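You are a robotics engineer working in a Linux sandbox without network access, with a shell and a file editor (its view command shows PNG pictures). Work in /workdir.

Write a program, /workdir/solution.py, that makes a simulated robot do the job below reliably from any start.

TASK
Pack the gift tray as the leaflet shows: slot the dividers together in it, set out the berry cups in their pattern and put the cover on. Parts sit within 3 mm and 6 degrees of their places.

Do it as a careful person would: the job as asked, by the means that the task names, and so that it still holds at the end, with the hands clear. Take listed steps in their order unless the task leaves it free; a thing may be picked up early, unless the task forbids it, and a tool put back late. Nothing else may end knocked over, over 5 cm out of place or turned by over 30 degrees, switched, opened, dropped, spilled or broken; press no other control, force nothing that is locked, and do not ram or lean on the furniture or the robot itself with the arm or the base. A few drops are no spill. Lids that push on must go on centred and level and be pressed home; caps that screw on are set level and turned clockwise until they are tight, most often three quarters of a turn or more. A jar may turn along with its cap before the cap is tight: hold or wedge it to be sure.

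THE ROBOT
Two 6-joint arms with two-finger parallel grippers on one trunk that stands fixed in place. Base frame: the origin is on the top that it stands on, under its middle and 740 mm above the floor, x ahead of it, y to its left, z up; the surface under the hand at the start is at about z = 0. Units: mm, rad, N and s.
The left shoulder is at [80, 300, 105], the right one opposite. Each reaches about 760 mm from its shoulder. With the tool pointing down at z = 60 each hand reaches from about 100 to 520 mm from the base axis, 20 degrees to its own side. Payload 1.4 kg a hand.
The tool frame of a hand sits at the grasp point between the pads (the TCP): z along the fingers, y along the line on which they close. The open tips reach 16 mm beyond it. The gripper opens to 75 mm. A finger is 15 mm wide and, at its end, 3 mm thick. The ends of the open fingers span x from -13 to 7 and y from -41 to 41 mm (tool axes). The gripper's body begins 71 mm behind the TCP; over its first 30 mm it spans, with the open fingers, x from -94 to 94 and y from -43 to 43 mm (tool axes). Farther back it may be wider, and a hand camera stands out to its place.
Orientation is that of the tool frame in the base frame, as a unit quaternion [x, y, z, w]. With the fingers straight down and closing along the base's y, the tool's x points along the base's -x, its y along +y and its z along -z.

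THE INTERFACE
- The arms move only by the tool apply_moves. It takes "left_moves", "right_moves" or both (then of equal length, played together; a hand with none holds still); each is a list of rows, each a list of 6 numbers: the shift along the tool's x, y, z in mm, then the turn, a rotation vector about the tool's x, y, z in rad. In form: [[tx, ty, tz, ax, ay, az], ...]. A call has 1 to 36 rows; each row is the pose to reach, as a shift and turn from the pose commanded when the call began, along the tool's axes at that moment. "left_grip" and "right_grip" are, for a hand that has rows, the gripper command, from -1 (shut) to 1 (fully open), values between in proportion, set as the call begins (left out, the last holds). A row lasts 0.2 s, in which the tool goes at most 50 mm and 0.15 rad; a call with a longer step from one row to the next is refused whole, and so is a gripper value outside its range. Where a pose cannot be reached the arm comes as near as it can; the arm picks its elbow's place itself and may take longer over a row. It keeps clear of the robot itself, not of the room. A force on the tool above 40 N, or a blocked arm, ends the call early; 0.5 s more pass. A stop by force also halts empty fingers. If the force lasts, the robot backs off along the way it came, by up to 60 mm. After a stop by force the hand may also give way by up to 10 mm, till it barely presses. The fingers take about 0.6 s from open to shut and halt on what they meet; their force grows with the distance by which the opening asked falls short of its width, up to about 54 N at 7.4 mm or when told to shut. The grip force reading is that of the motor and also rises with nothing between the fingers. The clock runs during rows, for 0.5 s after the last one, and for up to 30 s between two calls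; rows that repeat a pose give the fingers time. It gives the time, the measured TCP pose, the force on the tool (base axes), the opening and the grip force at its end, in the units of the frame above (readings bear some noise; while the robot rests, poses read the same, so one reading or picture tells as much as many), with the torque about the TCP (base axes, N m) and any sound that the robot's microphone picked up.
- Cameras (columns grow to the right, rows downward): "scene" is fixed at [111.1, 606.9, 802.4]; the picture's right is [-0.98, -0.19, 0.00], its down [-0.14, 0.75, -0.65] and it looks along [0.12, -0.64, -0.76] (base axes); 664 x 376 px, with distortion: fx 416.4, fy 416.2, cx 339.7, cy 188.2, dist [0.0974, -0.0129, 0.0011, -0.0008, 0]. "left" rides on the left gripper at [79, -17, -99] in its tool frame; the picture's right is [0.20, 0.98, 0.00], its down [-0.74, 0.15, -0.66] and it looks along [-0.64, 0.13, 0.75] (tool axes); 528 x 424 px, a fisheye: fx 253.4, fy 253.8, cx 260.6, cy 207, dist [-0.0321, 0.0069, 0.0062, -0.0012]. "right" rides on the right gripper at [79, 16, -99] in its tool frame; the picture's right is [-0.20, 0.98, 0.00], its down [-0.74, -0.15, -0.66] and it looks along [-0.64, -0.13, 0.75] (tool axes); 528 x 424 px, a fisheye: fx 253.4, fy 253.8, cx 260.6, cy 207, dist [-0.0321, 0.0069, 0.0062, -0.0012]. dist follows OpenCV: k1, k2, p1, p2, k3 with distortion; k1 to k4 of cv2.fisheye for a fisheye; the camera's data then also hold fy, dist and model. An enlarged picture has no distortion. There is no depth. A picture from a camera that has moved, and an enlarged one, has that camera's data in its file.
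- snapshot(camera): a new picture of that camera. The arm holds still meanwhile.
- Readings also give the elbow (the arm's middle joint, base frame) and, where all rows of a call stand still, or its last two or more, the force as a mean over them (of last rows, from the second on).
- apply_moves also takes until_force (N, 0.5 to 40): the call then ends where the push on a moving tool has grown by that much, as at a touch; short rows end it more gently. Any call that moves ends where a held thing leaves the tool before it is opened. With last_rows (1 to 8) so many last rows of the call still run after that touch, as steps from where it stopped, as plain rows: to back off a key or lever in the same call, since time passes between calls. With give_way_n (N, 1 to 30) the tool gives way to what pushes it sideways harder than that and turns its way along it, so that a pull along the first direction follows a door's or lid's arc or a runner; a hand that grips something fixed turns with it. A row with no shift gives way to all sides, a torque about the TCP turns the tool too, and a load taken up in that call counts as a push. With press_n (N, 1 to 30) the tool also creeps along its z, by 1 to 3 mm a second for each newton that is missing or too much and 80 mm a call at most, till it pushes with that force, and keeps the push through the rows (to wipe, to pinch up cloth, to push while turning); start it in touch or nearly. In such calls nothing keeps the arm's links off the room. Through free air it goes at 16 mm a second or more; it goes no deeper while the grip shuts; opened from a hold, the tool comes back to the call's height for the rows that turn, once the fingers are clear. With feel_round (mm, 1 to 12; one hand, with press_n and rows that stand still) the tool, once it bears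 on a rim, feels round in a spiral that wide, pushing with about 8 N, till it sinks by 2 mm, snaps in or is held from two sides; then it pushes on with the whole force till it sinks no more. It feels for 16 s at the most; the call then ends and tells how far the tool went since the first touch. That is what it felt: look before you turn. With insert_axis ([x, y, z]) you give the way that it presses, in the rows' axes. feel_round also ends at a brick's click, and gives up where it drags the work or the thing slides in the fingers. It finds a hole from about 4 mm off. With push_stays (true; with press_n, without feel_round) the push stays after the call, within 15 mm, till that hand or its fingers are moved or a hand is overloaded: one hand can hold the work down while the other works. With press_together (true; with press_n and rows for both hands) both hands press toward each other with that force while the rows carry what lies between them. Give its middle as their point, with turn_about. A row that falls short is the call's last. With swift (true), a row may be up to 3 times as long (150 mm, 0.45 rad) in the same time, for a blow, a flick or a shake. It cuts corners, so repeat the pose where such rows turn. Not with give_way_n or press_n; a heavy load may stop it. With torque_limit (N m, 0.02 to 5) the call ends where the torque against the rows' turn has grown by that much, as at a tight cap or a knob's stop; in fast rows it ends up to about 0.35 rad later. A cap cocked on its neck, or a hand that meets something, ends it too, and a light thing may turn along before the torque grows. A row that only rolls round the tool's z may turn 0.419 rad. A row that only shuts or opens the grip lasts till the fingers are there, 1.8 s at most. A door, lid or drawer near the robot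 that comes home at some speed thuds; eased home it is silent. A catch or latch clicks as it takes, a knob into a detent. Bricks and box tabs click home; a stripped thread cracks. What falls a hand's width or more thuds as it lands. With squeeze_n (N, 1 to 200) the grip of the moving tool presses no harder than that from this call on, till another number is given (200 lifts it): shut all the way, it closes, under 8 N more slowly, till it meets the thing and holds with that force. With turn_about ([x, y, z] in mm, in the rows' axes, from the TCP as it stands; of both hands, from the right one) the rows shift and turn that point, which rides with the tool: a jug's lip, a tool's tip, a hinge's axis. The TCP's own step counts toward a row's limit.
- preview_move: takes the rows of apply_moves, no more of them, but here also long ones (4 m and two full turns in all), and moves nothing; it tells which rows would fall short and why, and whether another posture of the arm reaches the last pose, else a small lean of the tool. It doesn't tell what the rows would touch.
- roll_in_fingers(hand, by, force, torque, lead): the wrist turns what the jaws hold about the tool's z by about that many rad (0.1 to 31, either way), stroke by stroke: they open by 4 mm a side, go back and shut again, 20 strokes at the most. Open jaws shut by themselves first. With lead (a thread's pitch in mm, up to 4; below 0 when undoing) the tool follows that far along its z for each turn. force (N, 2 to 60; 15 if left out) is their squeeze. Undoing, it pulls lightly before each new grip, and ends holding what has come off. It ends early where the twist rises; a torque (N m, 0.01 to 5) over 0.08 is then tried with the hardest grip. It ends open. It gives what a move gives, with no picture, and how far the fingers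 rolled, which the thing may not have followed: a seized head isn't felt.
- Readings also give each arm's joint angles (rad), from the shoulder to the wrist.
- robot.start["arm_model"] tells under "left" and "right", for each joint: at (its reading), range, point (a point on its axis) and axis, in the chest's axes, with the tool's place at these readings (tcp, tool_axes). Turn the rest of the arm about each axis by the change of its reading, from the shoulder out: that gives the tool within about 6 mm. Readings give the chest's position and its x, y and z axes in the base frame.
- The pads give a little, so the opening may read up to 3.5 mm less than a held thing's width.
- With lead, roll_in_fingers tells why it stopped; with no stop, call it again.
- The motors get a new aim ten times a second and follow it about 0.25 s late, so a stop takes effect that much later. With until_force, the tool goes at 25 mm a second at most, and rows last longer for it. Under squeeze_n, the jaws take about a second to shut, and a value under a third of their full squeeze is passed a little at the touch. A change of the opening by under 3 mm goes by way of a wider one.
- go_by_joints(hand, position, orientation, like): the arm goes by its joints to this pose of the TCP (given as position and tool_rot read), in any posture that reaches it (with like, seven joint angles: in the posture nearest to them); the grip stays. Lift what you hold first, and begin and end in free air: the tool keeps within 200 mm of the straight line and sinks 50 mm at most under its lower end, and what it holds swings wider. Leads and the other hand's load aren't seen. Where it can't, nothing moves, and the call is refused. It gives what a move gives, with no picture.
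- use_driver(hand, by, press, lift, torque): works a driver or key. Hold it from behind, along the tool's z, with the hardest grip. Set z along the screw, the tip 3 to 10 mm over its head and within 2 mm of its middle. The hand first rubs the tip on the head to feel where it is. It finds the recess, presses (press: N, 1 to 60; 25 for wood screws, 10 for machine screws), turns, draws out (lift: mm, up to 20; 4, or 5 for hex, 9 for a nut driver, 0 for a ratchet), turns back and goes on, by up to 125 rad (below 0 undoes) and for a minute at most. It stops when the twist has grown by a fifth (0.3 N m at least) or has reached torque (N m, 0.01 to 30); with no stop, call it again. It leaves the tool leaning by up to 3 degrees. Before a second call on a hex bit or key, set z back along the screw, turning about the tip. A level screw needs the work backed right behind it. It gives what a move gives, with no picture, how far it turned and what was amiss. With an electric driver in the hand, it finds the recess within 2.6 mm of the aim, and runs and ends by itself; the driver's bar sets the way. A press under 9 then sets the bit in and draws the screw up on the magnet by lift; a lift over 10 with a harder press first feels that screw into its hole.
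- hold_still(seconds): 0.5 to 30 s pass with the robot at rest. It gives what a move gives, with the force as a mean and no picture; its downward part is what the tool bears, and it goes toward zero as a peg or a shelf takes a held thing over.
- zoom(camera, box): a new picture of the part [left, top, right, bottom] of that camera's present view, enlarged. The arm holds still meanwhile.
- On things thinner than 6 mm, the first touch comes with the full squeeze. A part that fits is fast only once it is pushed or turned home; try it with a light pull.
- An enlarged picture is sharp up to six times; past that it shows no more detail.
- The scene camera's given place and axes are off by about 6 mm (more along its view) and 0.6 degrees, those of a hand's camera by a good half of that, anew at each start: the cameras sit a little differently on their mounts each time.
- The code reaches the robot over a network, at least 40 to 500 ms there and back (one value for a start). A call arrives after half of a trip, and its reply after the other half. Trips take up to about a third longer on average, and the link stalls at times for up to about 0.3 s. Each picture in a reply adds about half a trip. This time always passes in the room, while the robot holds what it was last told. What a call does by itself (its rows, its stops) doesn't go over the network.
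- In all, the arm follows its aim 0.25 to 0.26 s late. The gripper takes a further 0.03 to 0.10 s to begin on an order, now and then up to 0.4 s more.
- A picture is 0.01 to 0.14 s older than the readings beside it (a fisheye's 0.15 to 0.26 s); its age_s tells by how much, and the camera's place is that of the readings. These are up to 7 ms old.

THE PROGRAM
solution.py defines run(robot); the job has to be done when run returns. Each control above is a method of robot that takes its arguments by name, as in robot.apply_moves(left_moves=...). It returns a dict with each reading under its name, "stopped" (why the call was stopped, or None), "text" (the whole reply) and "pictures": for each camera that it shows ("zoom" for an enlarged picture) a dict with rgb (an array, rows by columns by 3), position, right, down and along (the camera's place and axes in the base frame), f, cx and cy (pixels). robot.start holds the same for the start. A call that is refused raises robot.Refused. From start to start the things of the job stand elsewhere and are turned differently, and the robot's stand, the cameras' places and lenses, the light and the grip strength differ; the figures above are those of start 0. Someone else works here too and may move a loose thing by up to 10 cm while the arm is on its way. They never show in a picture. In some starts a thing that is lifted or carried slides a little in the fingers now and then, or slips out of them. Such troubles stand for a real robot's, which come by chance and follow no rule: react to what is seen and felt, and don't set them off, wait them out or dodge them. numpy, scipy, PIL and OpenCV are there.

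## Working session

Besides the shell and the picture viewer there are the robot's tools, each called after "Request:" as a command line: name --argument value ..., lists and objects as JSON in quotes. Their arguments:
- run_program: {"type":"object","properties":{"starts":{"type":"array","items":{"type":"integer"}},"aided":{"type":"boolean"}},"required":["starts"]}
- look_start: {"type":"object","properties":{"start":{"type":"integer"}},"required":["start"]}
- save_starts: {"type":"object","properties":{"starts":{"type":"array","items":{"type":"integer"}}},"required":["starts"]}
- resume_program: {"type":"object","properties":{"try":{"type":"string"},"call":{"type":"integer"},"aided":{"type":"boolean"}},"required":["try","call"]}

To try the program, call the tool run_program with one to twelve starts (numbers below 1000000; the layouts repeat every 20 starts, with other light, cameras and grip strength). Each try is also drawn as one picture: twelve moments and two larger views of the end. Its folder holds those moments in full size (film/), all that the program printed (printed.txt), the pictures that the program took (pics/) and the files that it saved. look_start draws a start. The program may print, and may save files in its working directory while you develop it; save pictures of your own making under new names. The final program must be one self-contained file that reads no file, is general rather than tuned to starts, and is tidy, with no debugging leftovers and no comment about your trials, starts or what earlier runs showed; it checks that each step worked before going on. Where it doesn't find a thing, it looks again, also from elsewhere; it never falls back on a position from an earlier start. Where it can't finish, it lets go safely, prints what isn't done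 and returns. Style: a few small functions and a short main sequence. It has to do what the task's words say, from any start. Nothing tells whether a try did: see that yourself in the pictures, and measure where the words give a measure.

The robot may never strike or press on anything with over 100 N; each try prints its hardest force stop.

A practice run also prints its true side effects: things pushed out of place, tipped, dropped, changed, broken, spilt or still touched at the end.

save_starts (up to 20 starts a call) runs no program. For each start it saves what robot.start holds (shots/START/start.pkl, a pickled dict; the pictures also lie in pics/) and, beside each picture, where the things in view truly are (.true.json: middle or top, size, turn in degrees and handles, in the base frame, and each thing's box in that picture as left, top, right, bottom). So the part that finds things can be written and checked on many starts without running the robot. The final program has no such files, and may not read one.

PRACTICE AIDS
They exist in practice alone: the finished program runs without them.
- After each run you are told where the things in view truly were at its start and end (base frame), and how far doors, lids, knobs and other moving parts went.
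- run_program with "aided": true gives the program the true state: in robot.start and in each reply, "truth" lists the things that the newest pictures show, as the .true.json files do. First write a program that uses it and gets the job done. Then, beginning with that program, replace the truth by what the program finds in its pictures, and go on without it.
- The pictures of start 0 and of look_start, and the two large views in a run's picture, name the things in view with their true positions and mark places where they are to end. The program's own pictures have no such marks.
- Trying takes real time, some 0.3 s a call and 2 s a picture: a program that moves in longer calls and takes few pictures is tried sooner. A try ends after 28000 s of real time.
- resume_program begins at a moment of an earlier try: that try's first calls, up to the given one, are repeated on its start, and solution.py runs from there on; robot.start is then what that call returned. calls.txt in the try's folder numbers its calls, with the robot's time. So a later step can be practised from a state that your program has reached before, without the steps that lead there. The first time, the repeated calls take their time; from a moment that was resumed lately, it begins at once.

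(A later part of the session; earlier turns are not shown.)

```bash
cd /workdir; cat src/a_geometry.py src/b_picture.py
```

```text
"""Packs the berry gift tray: gold dividers, white dividers, berry cups, cover.

Everything is reckoned in the board's frame: origin on the table under the tray's usual place,
x away from the robot, y to its left, z up; mm and rad. The joint readings are some degrees
off, so each picture of a hand camera is matched to the tray and its board, which corrects
a model of the arm. Parts are measured in the same pictures, before, in and after the grip.
"""
import contextlib
import copy
import itertools

import cv2
import numpy as np
from numpy.linalg import inv, norm
from scipy.linalg import block_diag
from scipy.spatial.transform import Rotation

# The kit.
BOARD_Z, FLOOR_Z, RIM_Z = 12.0, 17.0, 45.0
BOARD = ((-115, -370, 0), (215, 370, BOARD_Z))
MAT = ((-112, -367.5, 0), (212.5, 367.5, BOARD_Z))
TRAY = [((-97, -97, BOARD_Z), (97, 97, FLOOR_Z)),
        ((-87, -87, FLOOR_Z), (-85, 87, RIM_Z)), ((85, -87, FLOOR_Z), (87, 87, RIM_Z)),
        ((-87, -87, FLOOR_Z), (87, -85, RIM_Z)), ((-87, 85, FLOOR_Z), (87, 87, RIM_Z))]
HOLDERS = [(-75, 255), (-30, 255), (140, 0), (185, 0)]
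HOLDER_BLOCKS = [((x - 9.3, y + end - 8, BOARD_Z), (x + 9.3, y + end + 8, BOARD_Z + 12)) for x, y in HOLDERS for end in (-62, 62)]
PITCH = 57.0


class Failed(Exception):
    """A step that did not work."""


# ---------------------------------------------------------------- geometry

def pose(shift=(0, 0, 0), turn=(0, 0, 0)):
    """4 x 4 transforms from shifts and rotation vectors."""
    shift, turn = np.broadcast_arrays(np.array(shift, float), np.array(turn, float))
    out = np.zeros(shift.shape[:-1] + (4, 4))
    out[..., :3, :3] = Rotation.from_rotvec(turn.reshape(-1, 3).copy()).as_matrix().reshape(out.shape[:-2] + (3, 3))
    out[..., :3, 3], out[..., 3, 3] = shift, 1
    return out


def pose6(x):
    return pose(x[..., :3], x[..., 3:])


def vector6(transform):
    """The inverse of pose6."""
    turn = Rotation.from_matrix(transform[..., :3, :3].reshape(-1, 3, 3)).as_rotvec()
    return np.concatenate([transform[..., :3, 3], turn.reshape(transform.shape[:-2] + (3,))], -1)


def about(axis, degrees):
    return pose(turn=np.radians(degrees) * np.eye(3)["xyz".index(axis)])


def turns(axis, degrees):
    return np.array([about(axis, angle) for angle in degrees])


def pairs(first, second):
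    """Every transform of one list followed by every one of another."""
    return (np.array(first)[:, None] @ np.array(second)).reshape(-1, 4, 4)


def moved(transform, points):
    return np.asarray(points, float) @ transform[..., :3, :3].swapaxes(-1, -2) + transform[..., None, :3, 3]


def unit(v):
    return v / (norm(v, axis=-1, keepdims=True) + 1e-12)


def raised(transform, height):
    return pose((0, 0, height)) @ transform


def backed(tool, distance):
    """A tool pose drawn back, as nearly upward as the plane of its pads allows."""
    across = tool[..., :3, 1]
    return pose(distance * unit((0, 0, 1) - across * across[..., 2:])) @ tool


def gap(goal, now):
    """Shift and turn from one pose to another, in the board's axes."""
    turn = vector6(goal @ inv(now))[..., 3:]
    return np.concatenate([goal[..., :3, 3] - now[..., :3, 3], turn], -1)


def lean(transform):
    """Degrees between the pose's z and the vertical."""
    return np.degrees(np.arccos(np.clip(transform[2, 2], -1, 1)))


def spread(shift, degrees):
    """Covariance of a pose from its standard deviations."""
    return np.diag(np.r_[np.broadcast_to(shift, 3), np.radians(np.broadcast_to(degrees, 3))] ** 2 + 1e-12)


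def block(low, high, rounding=0.0, frame=np.eye(4)):
    """A rounded box: its pose, its half size and the radius that is added all round."""
    return frame @ pose(np.add(low, high) / 2), np.subtract(high, low) / 2, rounding


def rod(start, end, radius):
    across = np.cross((0, 0, 1), end - start)
    return block((0, 0, 0), (0, 0, norm(end - start)), radius, pose(start, unit(across) * np.arctan2(norm(across), (end - start)[2])))


def corners(frame, half, rounding):
    return moved(frame, (half + rounding) * list(itertools.product((-1, 1), repeat=3)))


DOWN = about("y", 180)


# ---------------------------------------------------------------- pictures

TEAL, PURPLE, WOOD, WHITE, PINK, DARK, LEAF, RED, RIBBON, BLACK, OTHER = (1 << k for k in range(11))
GOLD, ANY = WOOD | DARK, (1 << 11) - 1
NO_MATCHES = np.zeros((0, 3)), np.zeros((0, 2)), np.zeros(0), 8


def colour_labels(red, blue, light, milky):
    """One colour bit a pixel, from log(R/G), log(B/G) and the brightness. Through the milky cover, colours are faint."""
    neutral = (abs(red - 0.02) < 0.14) & (abs(blue + 0.04) < 0.15)
    around = cv2.morphologyEx(cv2.blur(light, (15, 15)), cv2.MORPH_CLOSE, np.ones((121, 121)))
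    rules = [(BLACK, (light < 14) | (neutral & (light < 56))),
             (TEAL, (red < (-0.03 if milky else -0.13)) & (blue > -0.22)),
             (PURPLE, (blue > 0.22) & (red > 0.05) & (blue > red - 0.1) | milky & (blue > 0.01) & (red < 0.15)),
             (RIBBON, (red > 0.48) & (blue > 0.08)),
             (RED, red > 0.7),
             (LEAF, (red < 0.03) & (blue < -0.33)),
             (WHITE, neutral),
             (PINK, (red > 0.15) & (blue > -0.1)),
             (DARK, (red > 0.12) & (light < around * np.clip(0.58 + 2.5 * (red + blue), 0.25, 0.8))),
             (WOOD, blue < -0.18)]
    return np.select([rule for _, rule in rules], [label for label, _ in rules], OTHER).astype(np.uint16)


def no_cast():
    return np.array([0, 0, 100.0])


class Picture:
    """A picture with its lens and colour labels. The camera's colour cast shows on the mat, the least red thing; cast sums it up."""

    def __init__(self, data, cast=None, milky=False):
        self.focal = np.array([data["f"], data.get("fy", data["f"])])
        self.centre = np.array([data["cx"], data["cy"]])
        self.fisheye = data.get("model") == "fisheye"
        self.bend = np.r_[1, data.get("dist", [0, 0])[:4 if self.fisheye else 2]][::-1]
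        self.camera = pose(data["position"], Rotation.from_matrix(np.c_[data["right"], data["down"], data["along"]]).as_rotvec())
        self.rgb = cv2.GaussianBlur(data["rgb"].astype(np.float32), (0, 0), 0.6)
        logs, light = np.log(self.rgb + 4), self.rgb.mean(2)
        red, blue = logs[..., 0] - logs[..., 1], logs[..., 2] - logs[..., 1]
        cast, plain = no_cast() if cast is None else cast, (abs(blue) < 0.3) & (light > 45)
        mat = plain & (red < min(np.percentile(np.r_[red[plain], 0], 2) + 0.1, (cast[0] + 16) / cast[2] - 0.14))
        if mat.sum() > 500 and not milky:
            cast += mat.sum() * np.array([np.median(red[mat]) + 0.24, np.median(blue[mat]), 1])
        self.labels = colour_labels(red - cast[0] / cast[2], blue - cast[1] / cast[2], light, milky)
        self.hidden = cv2.dilate((cv2.blur(light, (5, 5)) < 5).astype(np.uint8), np.ones((7, 7)))

    def pixels(self, points):
        """Where points, given in the camera's frame, appear."""
        across = np.hypot(points[..., 0], points[..., 1]) + 1e-9
        angle = np.arctan2(across, points[..., 2])
        radius = np.minimum(angle, 1.7) if self.fisheye else np.tan(np.minimum(angle, 1.0))
        return points[..., :2] * (radius * np.polyval(self.bend, radius ** 2) / across)[..., None] * self.focal + self.centre

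    def rays(self, pixels):
        flat = (pixels - self.centre) / self.focal
        radius = bent = norm(flat, axis=-1, keepdims=True)
        for _ in range(6):
            radius = bent / np.polyval(self.bend, radius ** 2)
        angle = radius if self.fisheye else np.arctan(radius)
        return np.concatenate([unit(flat) * np.sin(angle), np.cos(angle)], -1)

    def labels_at(self, pixels):
        """The labels at these pixels; 0 outside the picture and behind the gripper."""
        last = np.array(self.labels.shape[::-1]) - 1
        u, v = np.moveaxis(np.clip(np.rint(pixels), 0, last).astype(int), -1, 0)
        return self.labels[v, u] * (((pixels >= 1) & (pixels < last)).all(-1) & (self.hidden[v, u] == 0))

    def labels_on(self, points):
        return self.labels_at(self.pixels(moved(inv(self.camera), points)))

    def hide(self, points, margin):
        """Marks the pixels that a convex body with these corners, given in the camera's frame, covers."""
        hull = cv2.convexHull(np.rint(self.pixels(points)).astype(np.int32))
        cv2.fillConvexPoly(self.hidden, hull, 1)
        cv2.polylines(self.hidden, [hull], True, 1, margin)

    def without(self, blocks):
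        """The same picture with these blocks hidden."""
        picture = copy.copy(self)
        picture.hidden = self.hidden.copy()
        for known in blocks:
            picture.hide(moved(inv(self.camera), corners(*known)), 7)
        return picture

    def edges(self, pixels, normals, inner, outer, reach, by_light):
        """How far along each normal the colour turns from inner to outer, or NaN."""
        steps = np.arange(-reach - 5, reach + 5.1, 0.5)
        lines = (pixels[:, None] + steps[:, None] * normals[:, None]).astype(np.float32)
        side = (normals[:, None, ::-1] * (1, -1)).astype(np.float32)
        rgb = sum(cv2.remap(self.rgb, lines + s * side, None, cv2.INTER_LINEAR, borderMode=cv2.BORDER_REPLICATE) for s in (-1, 1)) / 2
        labels, at = self.labels_at(lines), np.arange(10, len(steps) - 10)
        slope = rgb[:, at + 1] - rgb[:, at - 1]
        light = slope @ (0.3, 0.59, 0.11)
        hue = np.hypot(slope[..., 0] - slope[..., 1], slope[..., 2] - slope[..., 1])
        alike = (inner == outer)[:, None]
        strength = np.where(alike, -light, np.hypot(hue, by_light * light))
        before, after = (np.bitwise_or.reduce([labels[:, at + s * k] for k in range(2, 9)]) for s in (-1, 1))
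        fits = (before & inner[:, None] > 0) & (after & outer[:, None] > 0) & (labels[:, at - 3] > 0) & (labels[:, at + 3] > 0)
        fits &= alike | (labels[:, at + 7] & inner[:, None] == 0) & (labels[:, at - 4] & outer[:, None] & ~inner[:, None] & (TEAL | PURPLE) == 0)
        peak = (strength >= np.roll(strength, 1, 1)) & (strength >= np.roll(strength, -1, 1)) & (strength > 3)
        score = (fits & peak) * strength * np.exp(-0.5 * (steps[at] / reach) ** 2)
        best, row = score[:, 1:-1].argmax(1) + 1, np.arange(len(pixels))
        a, b, c = (strength[row, best + k] for k in (-1, 0, 1))
        offset = steps[at[best]] + 0.5 * np.clip((a - c) / (2 * (a - 2 * b + c) - 1e-9), -0.5, 0.5)
        return np.where(score[row, best] > 0, offset, np.nan)


class Outlined:
    """A shape that is matched by the edges along its outline."""

    def matches(self, picture, seen, reach):
        """Its points, directions in the picture and where along these the points were found; and how many were sought."""
        points, normals, inner, outer = self.outline(picture, seen)
        if reach > 3:
            points, normals, inner, outer = (a[inner & outer != PURPLE] for a in (points, normals, inner, outer))
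        if len(points) < 8:
            return NO_MATCHES
        pixels = picture.pixels(moved(seen, points))
        places = (pixels * normals).sum(1) + picture.edges(pixels, normals, inner, outer, reach, self.by_light)
        found = ~np.isnan(places)
        return points[found], normals[found], places[found], len(points)


class Boxes(Outlined):
    """A thing made of coloured boxes (low corner, high corner, colour), seen against a background colour."""

    def __init__(self, boxes, background, by_light=0.0, spacing=3.0):
        self.low, self.high, self.colour = (np.array(column) for column in zip(*boxes))
        self.background, self.by_light = background, by_light
        points, along = [], []
        for low, high, axis in ((*box[:2], axis) for box in boxes for axis in range(3)):
            choices = [(low[k], high[k]) for k in range(3)]
            length = high[axis] - low[axis]
            if length > 8:
                choices[axis] = np.linspace(low[axis] + 3, high[axis] - 3, int(length / spacing))
                points += itertools.product(*choices)
                along += [np.eye(3)[axis]] * (len(points) - len(along))
        self.points, self.along = np.array(points, float), np.array(along)

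    def first_hit(self, eye, rays):
        """Distance, colour and whether it is a top face, for each ray."""
        with np.errstate(divide="ignore", invalid="ignore"):
            ends = np.array([(corner - eye) / rays[:, None] for corner in (self.low, self.high)])
        enter, leave = ends.min(0), ends.max(0).min(2)
        distance = np.where((enter.max(2) <= leave) & (leave > 0), enter.max(2), np.inf)
        row, box = np.arange(len(rays)), distance.argmin(1)
        distance, top = distance[row, box], enter[row, box].argmax(1) == 2
        missed = np.isinf(distance) | (self.colour[box] == TEAL) & ~top
        return distance, np.where(missed, self.background, self.colour[box]), top

    def outline(self, picture, seen):
        """Edge points in view, their normals in the picture and the colours on both sides."""
        eye = inv(seen)[:3, 3]
        keep = picture.labels_at(picture.pixels(moved(seen, self.points))) > 0
        keep[keep] = self.first_hit(eye, unit(self.points[keep] - eye))[0] > norm(self.points[keep] - eye, axis=1) - 0.3
        points = self.points[keep]
        pixels = picture.pixels(moved(seen, points))
        normals = unit(picture.pixels(moved(seen, points + 0.3 * self.along[keep])) - pixels)[:, ::-1] * (1, -1)
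        (_, inner, top), (_, outer, outer_top) = (self.first_hit(eye, picture.rays(pixels + s * normals) @ seen[:3, :3]) for s in (-1.2, 1.2))
        flip = np.where(inner == outer, outer_top, inner == self.background)
        keep = (inner != outer) | (inner == PURPLE) & (top != outer_top)
        normals[flip] *= -1
        return points[keep], normals[keep], np.where(flip, outer, inner)[keep], np.where(flip, inner, outer)[keep]


def fit(views, mean, cov, reaches):
    """Finds the parameters, with this prior, at which shapes match pictures. A view is a picture, a shape and a
    function from parameters to its pose in the camera. Returns them, their covariance and each view's matched share."""
    x, nudges, prior = np.array(mean, float), np.sqrt(np.diag(cov)) * 1e-3, inv(cov)
    for reach in reaches:
        matches = [shape.matches(picture, seen_at(x), reach) for picture, shape, seen_at in views]
        for scale in np.maximum(reach / np.array([2.5, 4, 6]), 0.55):
            trials = x + np.vstack([0 * x, np.diag(nudges)])
            by_view = [(picture.pixels(moved(seen_at(trials), points)) * normals).sum(-1) - places
                       for (picture, _, seen_at), (points, normals, places, _) in zip(views, matches)]
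            misses = np.hstack(by_view)
            slopes, weights = ((misses[1:] - misses[0]) / nudges[:, None]).T, 0.25 / (scale ** 2 + misses[0] ** 2)
            information = prior + slopes.T @ (slopes * weights[:, None])
            x = x - np.linalg.solve(information, slopes.T @ (weights * misses[0]) + prior @ (x - mean))
    return x, inv(information), [(abs(misses[0]) < 1.2).sum() / match[3] for misses, match in zip(by_view, matches)]


def fit_pose(pictures, shapes, guess, frame, cov, reaches):
    """A thing's pose in the board's frame, from a guess whose covariance is given in another frame; and the matched shares."""
    def seen_in(picture):
        before, after = inv(picture.camera) @ frame, inv(frame) @ guess
        return lambda x: before @ pose6(x) @ after
    x, _, shares = fit([(picture, shape, seen_in(picture)) for picture in pictures for shape in shapes], np.zeros(6), cov, reaches)
    return frame @ pose6(x) @ inv(frame) @ guess, shares


LANDMARKS = Boxes([(*MAT, TEAL)] + [(*box, GOLD) for box in HOLDER_BLOCKS], WOOD)


class Fingertips(Outlined):
    """The outline of both fingertips at an opening, in the tool's frame."""
    by_light = 1.0
    LINES = [((6.8, 1.8, 14), (6.6, 5.6, -6), 16), ((4, 0, 16.2), (-4, 0, 16.1), 5),
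             ((-7.3, 0, 14), (-19.9, 0, 0), 10), ((5.2, 1, 16.9), (5.2, 2, 16.9), 4)]

    def __init__(self, width):
        points = np.vstack([np.linspace(a, b, n) for a, b, n in self.LINES])
        ahead = points + np.vstack([np.tile(np.subtract(b, a) * 0.01, (n, 1)) for a, b, n in self.LINES])
        self.points, self.ahead, self.inside = (np.vstack([(p + (0, width / 2, 0)) * (1, s, 1) for s in (-1, 1)])
                                                for p in (points, ahead, np.tile((2.0, 1, 2), (len(points), 1))))

    def outline(self, picture, seen):
        pixels, ahead, inside = (picture.pixels(moved(seen, p)) for p in (self.points, self.ahead, self.inside))
        normals = unit(ahead - pixels)[:, ::-1] * (1, -1)
        normals *= np.sign(((inside - pixels) * normals).sum(1))[:, None]
        return self.points, normals, np.full(len(pixels), ANY), np.full(len(pixels), ANY)


def hide_gripper(picture, lens, width):
    """Marks the pixels that the fingers and the gripper's body cover."""
    tip = [(6.8, 2, 16), (5, 0, 16.5), (-5.5, 0, 16), (-5.5, 2, 16), (6.8, 7, -14), (-30, 0, -14), (6.8, 0, -14)]
    root = tip[4:] + [(10, 0, -66), (10, 27, -66), (-45, 0, -40), (-45, 12, -40)]
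    parts = [(np.array(part) + (0, width / 2, 0)) * (1, s, 1) for part in (tip, root) for s in (-1, 1)]
    parts.append([(12, y, -66) for y in range(-70, 71, 10)] + [(0, -70, -150), (0, 70, -150)])
    for part in parts:
        picture.hide(moved(inv(lens), part), 3)


def plane(xs, ys, z):
    return np.stack(np.meshgrid(xs, ys, [z], indexing="ij"), -1)[:, :, 0].astype(float)


def best_match(grid, maps, pattern, size, yaws):
    """Slides and turns a pattern (weights for each map, by x and y) over maps of a grid. Returns its best score and pose."""
    steps = np.arange(-size, size + 1) * (grid[0, 1, 1] - grid[0, 0, 1])
    best = (0, None)
    for yaw in yaws:
        x, y, _ = np.moveaxis(plane(steps, steps, 0) @ about("z", yaw)[:3, :3], -1, 0)
        score = sum(cv2.filter2D(seen.astype(np.float32), -1, weights, borderType=cv2.BORDER_CONSTANT) for seen, weights in zip(maps, pattern(x, y)))
        if score.max() > best[0]:
            best = (score.max(), pose(grid.reshape(-1, 3)[score.argmax()] * (1, 1, 0)) @ about("z", yaw))
    return best


def find_tray(pictures):
    """The tray's pose in the base frame, roughly: where a purple square lies on the teal mat."""
    def pattern(x, y):
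        tray = np.maximum(abs(x), abs(y)) < 94
        mat = (x > MAT[0][0]) & (x < MAT[1][0]) & (abs(y) < MAT[1][1]) & ~tray
        return 3.0 * tray - mat, mat - 2.0 * tray, -1.0 * (mat | tray)
    grid = plane(range(-150, 750, 6), range(-900, 900, 6), 22)
    labels = np.array([p.labels_on(grid) for p in pictures])
    score, place = best_match(grid, [(labels == colour).any(0) for colour in (PURPLE, TEAL, WOOD)], pattern, 75, range(-30, 31, 3))
    return place if score > 1200 else None
```

```bash
cd /workdir; cat src/c_arm.py src/e_bench.py
```

```text
# ---------------------------------------------------------------- arms

SIDES, JOINTS = ("left", "right"), [0, 1, 3, 4, 5, 6]
FOLDED = (-0.3, 1.9, 1.35, np.pi / 2, 0)
FRICTION = np.array([5, 12, 10, 8, 7, 8]) / 1000
STAND, OFFSET, SAG, PLAY, LOCAL, TOOL = (slice(k, k + 6) for k in range(0, 36, 6))
DOUBT = np.concatenate([(25, 25, 3, 0.01, 0.01, 0.06), [0.05] * 6, [0.02] * 6, [0.002] * 6, [0.002] * 6, [1.5] * 3, [0.005] * 3])


class Arm:
    """One arm: its corrected kinematics, its camera and its moves."""

    def __init__(self, robot, side, stand):
        self.robot, self.side, self.stand = robot, side, stand
        model = {key: np.array(value, float) for key, value in robot.start["arm_model"][side].items()}
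        chest = robot.start["chest position"]
        self.zero, self.limits = model["at"][JOINTS], model["range"][JOINTS].T + [[0.04], [-0.04]]
        self.axes, self.pivots = unit(model["axis"][JOINTS]), model["point"][JOINTS] + chest
        self.twists = np.zeros((6, 4, 4))
        self.twists[:, :3, :3], self.twists[:, :3, 3] = np.cross(np.eye(3), self.axes[:, None]), np.cross(self.pivots, self.axes)
        self.end = pose(model["tcp"] + chest, Rotation.from_matrix(model["tool_axes"].T).as_rotvec())
        self.errors, self.cov = np.zeros(36), np.diag(DOUBT ** 2)
        self.joints, self.slack, self.droop = self.zero, np.zeros(6), np.zeros(6)
        self.aim = self.partner = self.load = self.hold = None
        self.note(robot.start)
        picture, self.cast = Picture(robot.start["pictures"][side]), no_cast()
        self.lens = inv(self.reading) @ picture.camera
        self.find_fingertips(picture, spread(3.5, 0.35), (18, 10, 6, 3, 2))

    def find_fingertips(self, picture, cov, reaches):
        """Corrects the camera's place on the gripper."""
        x, _, shares = fit([(picture, Fingertips(self.width), lambda x: inv(self.lens @ pose6(x)))], np.zeros(6), cov, reaches)
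        if shares[0] > 0.6:
            self.lens = self.lens @ pose6(x)

    def chain(self, joints):
        """The tool, the joints' axes and their pivots in the base frame, as the readings have it."""
        turns = (joints - self.zero)[..., None, None]
        steps = np.eye(4) + np.sin(turns) * self.twists + (1 - np.cos(turns)) * (self.twists @ self.twists)
        links = np.stack(list(itertools.accumulate(np.moveaxis(steps, -3, 0), np.matmul)), -3)
        axes, pivots = (np.einsum("...kij,kj->...ki", links[..., :3, :3], v) for v in (self.axes, self.pivots))
        return links[..., 5, :, :] @ self.end, axes, pivots + links[..., :3, 3]

    def truly(self, joints, errors=None):
        """The same in the board's frame, as they truly lie."""
        errors = self.errors if errors is None else errors
        tool, axes, pivots = self.chain(joints)
        lever = (tool[..., :3, 3] - 110 * tool[..., :3, 2])[..., None, :] - pivots
        weight = np.cross(axes, lever)[..., 2] / 300
        tool, axes, pivots = self.chain(joints + errors[..., OFFSET] + errors[..., LOCAL]
                                        + errors[..., SAG] * weight + errors[..., PLAY] * self.slack)
        stand = pose6(errors[..., STAND]) @ self.stand
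        return stand @ tool @ pose6(errors[..., TOOL]), axes @ stand[..., :3, :3].swapaxes(-1, -2), moved(stand, pivots)

    @property
    def tool(self):
        return self.truly(self.joints)[0]

    @property
    def offers(self):
        """Whether it holds a part that the other hand has to take over."""
        return self.load is not None and self.hold is Strip.BY_EDGES

    def shoulder(self):
        return self.truly(self.joints)[2][0]

    def solve(self, goals, seed=None):
        """Postures that bring the tool to these poses, and how far each falls short. The turn gives way first."""
        if seed is None:
            x, y, _ = (moved(inv(self.stand), goals[:, :3, 3]) - self.pivots[0]).T
            seed = np.c_[np.arctan2(y, x) * self.axes[0, 2], np.tile((0.4, 1.2, 1.2, np.pi / 2, 0), (len(goals), 1))]
        joints, weights = seed + np.zeros((len(goals), 6)), np.repeat([1, 60], 3)
        for _ in range(14):
            tool, axes, pivots = self.truly(joints)
            miss = gap(goals, tool) * weights
            if abs(miss).max() < 0.02:
                break
            slopes = np.concatenate([np.cross(axes, tool[:, None, :3, 3] - pivots), axes], -1) * weights
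            for _ in range(2):
                step = np.linalg.solve(slopes @ slopes.swapaxes(1, 2) + 20 * np.eye(6), slopes @ miss[..., None])[..., 0]
                slopes[(joints <= self.limits[0]) & (step < 0) | (joints >= self.limits[1]) & (step > 0)] = 0
            joints = np.clip(joints + step / np.maximum(1, abs(step).max(1, keepdims=True) / 0.5), *self.limits)
        return joints, norm(miss, axis=1)

    def note(self, reply):
        """Takes in the readings of a reply."""
        joints = np.array(reply[self.side + "_joint angles"])[JOINTS]
        change, self.joints = joints - self.joints, joints
        self.slack = np.clip(self.slack + change / 0.003, -1, 1)
        keep = np.ones(36)
        keep[LOCAL] = np.exp(-abs(change) / 0.5 - 0.01)
        self.errors = self.errors * keep
        self.cov = self.cov * np.outer(keep, keep) + np.diag(DOUBT ** 2 * (1 - keep ** 2))
        self.width = reply[self.side + "_width"]
        self.reading = pose(reply[self.side + "_position"], Rotation.from_quat(reply[self.side + "_tool_rot"]).as_rotvec())

    def look(self, tray, milky):
        """Takes a picture and corrects the arm's model by the board and the tray in it. Returns it and the tray's place."""
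        picture, place = Picture(self.robot.snapshot(camera=self.side)["pictures"][self.side], self.cast, milky), tray.place
        hide_gripper(picture, self.lens, self.width)

        def board_seen(x):
            return inv(self.truly(self.joints, x[..., :36])[0] @ self.lens)
        views = [(picture, LANDMARKS, board_seen), (picture, tray.shapes[0], lambda x: board_seen(x) @ tray.place @ pose6(x[..., 36:]))]
        mean, doubt = np.r_[self.errors, np.zeros(6)], block_diag(self.cov, tray.DRIFT)
        for reaches in ((6, 3, 2), (20, 12, 6, 3, 2), (60, 40, 20, 12, 6, 3, 2))[int(self.cov[0, 0] == DOUBT[0] ** 2) * 2:]:
            x, cov, shares = fit(views, mean, doubt, reaches)
            picture.shares = np.multiply(shares, 1.8 if milky else 1)
            if sum(picture.shares) > 0.35 * np.count_nonzero(picture.shares) > 0 and (x - mean) @ np.linalg.solve(doubt, x - mean) < 70:
                self.errors, self.cov, place = x[:36], cov[:36, :36], place @ pose6(x[36:])
                break
        else:
            picture.shares = [0, 0]
        picture.camera = self.tool @ self.lens
        return picture, place

    def play(self, rows, **options):
        """Sends rows in calls of at most 36. Tells whether they all ran."""
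        if self.aim is None:
            self.aim, here = self.joints, self.chain(self.joints)[0]
            with contextlib.suppress(self.robot.Refused):
                self.robot.go_by_joints(hand=self.side, position=here[:3, 3].tolist(),
                                        orientation=Rotation.from_matrix(here[:3, :3]).as_quat().tolist())
        aims = self.paced([self.aim, *rows], 48, 0.145)
        for first in range(0, len(aims), 36):
            batch = np.array(aims[first:first + 36])
            moves = vector6(inv(self.chain(self.aim)[0]) @ self.chain(batch)[0])
            reply = self.robot.apply_moves(**{self.side + "_moves": moves.tolist()}, **options)
            self.note(reply)
            self.aim = batch[-1]
            if reply["stopped"] or "out of reach" in reply["text"]:
                self.aim = self.partner.aim = None
                return False
        return True

    def paced(self, postures, step, turn):
        """The way through these postures in rows of at most this step and turn."""
        rows = []
        for a, b in zip(postures, postures[1:]):
            tools = self.chain(np.linspace(a, b, 9))[0]
            strides = 8 * norm(gap(tools[1:], tools[:-1]).reshape(8, 2, 3), axis=2) / (step, turn)
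            rows += list(np.linspace(a, b, int(strides.max()) + 2)[1:])
        return rows

    def follow(self, postures):
        """Moves through postures. The aim leads each joint by its friction, and lets that lead go at the end."""
        reached, lead, rows = self.joints, 0, []
        for row in self.paced([self.joints, *postures], 35, 0.12):
            moving = abs(row - reached) > 0.0012
            lead = np.where(moving, np.sign(row - reached) * FRICTION, lead)
            reached = np.where(moving, row, reached)
            rows.append(reached + lead)
        return self.play(np.array([*rows, rows[-1], reached]) + self.droop)

    def glide(self, goal, step=10, sway=None):
        """Moves the tool along a straight line, or in a zigzag that sways by this shift to either side of it."""
        start = self.tool
        shift, turn = gap(goal, start).reshape(2, 3)
        shares = np.linspace(0, 1, int(max(norm(shift) / step, norm(turn) / 0.06)) + 2)[1:, None]
        line = pose(start[:3, 3] + shares * shift, shares * turn) @ pose(turn=vector6(start)[3:])
        if np.any(sway):
            line[:-1, :3, 3] += np.outer((-1) ** np.arange(len(line) - 1), sway)
            line = np.repeat(line, 2, 0)
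        return self.follow(self.solve(line, self.joints)[0])

    def off_by(self, goal, lever):
        """How far the tool is from a pose; turns count by this lever."""
        return norm(gap(goal, self.tool) * (1, 1, 0.5, lever / 2, lever / 2, lever))

    def settle(self, goal, within, lever=40):
        """Glides to a pose and trims till the tool is there, learning how far the joints droop. Tells whether it got near."""
        for trim in range(5):
            miss = self.off_by(goal, lever)
            if miss < within or miss > 6 and trim > 1 or not self.glide(goal):
                break
            self.droop = np.clip(0.6 * self.droop + 0.4 * (self.aim - self.joints), -0.015, 0.015)
        return self.off_by(goal, lever) < within + 2.5

    def grip(self, width, squeeze=200):
        """Sets the opening. A stop halts the fingers, so they are told again."""
        for _ in range(2):
            if self.play([self.joints if self.aim is None else self.aim], squeeze_n=squeeze,
                         **{self.side + "_grip": float(np.clip(width / 37.5 - 1, -1, 1))}):
                break


# ---------------------------------------------------------------- keeping clear

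def hand_balls(width, camera):
    """Balls (x, y, z, radius) that fill the gripper, in the tool's frame."""
    finger = [(4, 14.5, 1.5), (-3, 14.5, 1.5), (4, 0, 2.3), (-7, 0, 2.3), (-17, 0, 2.3), (4, -14, 3.3), (-10, -14, 3.3),
              (-23, -14, 3.3), (2, -33, 7), (-16, -33, 7), (-34, -33, 7), (0, -52, 10), (-28, -52, 10), (-54, -54, 10), (-87, -68, 10)]
    return np.array([(x, s * (width / 2 + r), z, r) for x, z, r in finger for s in (-1, 1)]
                    + [(x, y, -86, 16) for x in (-5, -40, -75) for y in np.linspace(-1, 1, 4) * max(30, 11 + width / 2)]
                    + [(-44, 0, -130, 32), (-44, 0, -180, 32), (45, 0, -110, 15), (*camera + (4, 0, -7), 23)])


def depth_to(blocks, points):
    """How far each point is from the nearest of these blocks."""
    least = np.full(points.shape[:-1], np.inf)
    for frame, half, rounding in blocks:
        beyond = abs((points - frame[:3, 3]) @ frame[:3, :3]) - half
        least = np.minimum(least, norm(np.maximum(beyond, 0), axis=-1) + np.minimum(beyond.max(-1), 0) - rounding)
    return least


LEAFLET = pose((228, 10, 0)) @ about("y", 27)
FURNITURE = [block((-2000, -2000, -100), (2000, 2000, 0)), block(*BOARD), *(block(*box) for box in HOLDER_BLOCKS), block((0, -225, 0), (4, 225, 300), 0, LEAFLET),
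             block((-900, -900, 0), (900, -640, 900)), block((430, -900, 0), (900, 900, 900))]
MAST = rod(np.array([5, 0, 85]), np.array([-290, 0, 950]), 25)
BODY = [MAST, block((-15, -15, 0), (15, 15, 45), 35), *(block((25, y - 100, 0), (95, y + 100, 5)) for y in (-300, 300)),
        *(block((60, y, low), (60, y, 105), radius) for y in (-300, 300) for low, radius in ((0, 40), (105, 58)))]
GUARDED = [MAST, block((-30, -30, 0), (30, 30, 90), 8), *(block((28, y - 103, 0), (92, y + 103, 61), 6) for y in (-300, 300))]
LAYER = block((-400, -700, 0), (400, 700, 100))


class Bench:
    """The arms and the parts, and moves that keep clear of them."""

    def __init__(self, robot, stand, parts):
        self.arms = [Arm(robot, side, stand) for side in SIDES]
        self.arms[0].partner, self.arms[1].partner = self.arms[::-1]
        self.tray, self.parts = Tray(), parts

    def robot_blocks(self, arm):
        """The robot's mast and its arms' feet."""
        return [(pose6(arm.errors[STAND]) @ arm.stand @ frame, half, rounding) for frame, half, rounding in BODY]

    def others(self, without):
        return [b for part in self.parts if part is not without and not part.lost for b in part.blocks()]

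    def obstacles(self, arm, without, give=0):
        """What an arm has to keep clear of, with the ground lowered by give."""
        blocks = [*FURNITURE, *self.robot_blocks(arm), *self.tray.blocks(), *self.others(without)]
        return [(raised(frame, -give * (frame[2, 3] + half[2] <= FLOOR_Z + 1)), half, rounding) for frame, half, rounding in blocks]

    def arm_blocks(self, arm, posture):
        """An arm in this posture; its hand in detail if it holds out a divider."""
        tool, _, pivots = arm.truly(posture)
        hand = [block(ball[:3], ball[:3], ball[3] + 10, tool) for ball in hand_balls(arm.width, arm.lens[:3, 3])] if arm.offers else []
        return [rod(*pivots[1:3], 50), rod(*pivots[2:4], 50), *(hand or [block((-80, -45, -200), (90, 45, 0), 25, tool)])]

    def waiting(self, arm):
        """The posture in which an arm waits while the other works."""
        aside = np.array([(yaw, *FOLDED) for yaw in (-0.9, -0.6, -0.3, 0)])
        return arm.joints if arm.offers else aside[np.minimum(self.clearance(arm, aside, FURNITURE), 70).argmax()]

    def clearance(self, arm, postures, blocks, width=None):
        """For each posture, the least distance between these blocks and the forearm, the hand and its load."""
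        tool, _, pivots = arm.truly(postures)
        balls = hand_balls(width or arm.width, arm.lens[:3, 3])
        if arm.load and not width:
            balls = np.vstack([balls, arm.load.balls(arm.load.in_hand)])
        points = np.concatenate([moved(tool, balls[:, :3]), pivots[:, 2:5], pivots[:, 2:4].mean(1, keepdims=True)], 1)
        return (depth_to(blocks, points) - np.r_[balls[:, 3], 60, 55, 55, 45]).min(1)

    def room(self, arm, postures, blocks, width=None):
        """The same, and also to where the robot, going by its readings, stops the hand short of its own body."""
        tool, _, pivots = arm.chain(postures)
        balls = hand_balls(width or arm.width, arm.lens[:3, 3])
        points, upper_arm = moved(tool, balls[:, :3]), np.linspace(pivots[:, 1:2], pivots[:, 2:3], 6)
        depths = [depth_to(GUARDED, points), *(norm(points - centre, axis=-1) - radius for centre, radius in zip(upper_arm, (51, 43, 43)))]
        return np.minimum(self.clearance(arm, postures, blocks, width), (np.min(depths, 0) - balls[:, 3]).min(1))

    def travel(self, arm, goal):
        """Goes to a posture, straight or up and over, whichever keeps clearer and above the loose things."""
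        ends = np.array([arm.joints, goal])
        tools, ways = arm.truly(ends)[0], [ends]
        blocks = self.obstacles(arm, arm.load) + self.arm_blocks(arm.partner, arm.partner.joints)
        for height in (100, 125, 150, 180, 220):
            lifted = tools.copy()
            lifted[:, 2, 3] = np.maximum(tools[:, 2, 3], height)
            ways.append(np.insert(ends, 1, arm.solve(lifted, ends)[0], 0))

        def cost(way):
            rows = np.array(arm.paced(way, 12, 0.1))
            return (np.maximum(22 - self.room(arm, rows, blocks), 0) ** 3
                    + 20 * np.clip(5 - self.clearance(arm, rows, [LAYER]), 0, 40) + 60).sum()
        arm.droop = np.zeros(6)
        return arm.follow(np.repeat(min(ways, key=cost)[1:], 2, 0)[:-1])

    def use(self, arm):
        """Swings the other arm out of the way, unless it holds something out to this one."""
        other = arm.partner
        if abs(self.waiting(other) - other.joints).max() > 0.1:
            self.travel(other, self.waiting(other))

    def view(self, arm, target, heading):
        """Takes a picture of a place, from the side at this heading if that is clear and near at hand."""
        goals = pose((*target[:2], 30)) @ pairs(turns("z", range(0, 360, 15)), DOWN @ turns("y", range(-45, 31, 15))) @ pose((-10, 0, -135))
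        postures, short = arm.solve(goals)
        aside = (goals @ arm.lens)[:, :2, 3] - target[:2] - 110 * np.array([np.cos(heading), np.sin(heading)])
        cost = (short + np.maximum(25 - self.room(arm, postures, self.obstacles(arm, arm.load) + [LAYER]), 0) * 5
                + 8 * abs(postures - arm.joints).max(1) + 60 * goals[:, 2, 2] + 0.25 * norm(aside, axis=1))
        self.use(arm)
        self.travel(arm, postures[cost.argmin()])
        return self.look(arm)

    def look(self, arm):
        """Takes a picture, and notes whether the tray is where it was."""
        picture, place = arm.look(self.tray, all(part.packed or isinstance(part, Cover) for part in self.parts))
        self.move_tray(place)
        if picture.shares[1] > 0.25 or self.tray.covers(arm.tool):
            self.tray.lost = picture.shares[1] <= 0.25
        return picture

    def move_tray(self, place):
        """Corrects the tray's place. What lies in it goes along."""
        for part in filter(self.tray.holds, self.parts):
            part.place = place @ inv(self.tray.place) @ part.place
        self.tray.place = place

    def in_view(self, picture, part):
        """Whether a good deal of the part would show in the picture."""
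        points = part.balls(part.place)[:, :3]
        sight = np.linspace(points, picture.camera[:3, 3], 20)
        return ((picture.labels_on(points) > 0) & (depth_to(self.others(part), sight).min(0) > 0)).mean() > 0.5

    def nearest_arm(self, place):
        return min(self.arms, key=lambda arm: norm(arm.shoulder()[:2] - place[:2]))
```

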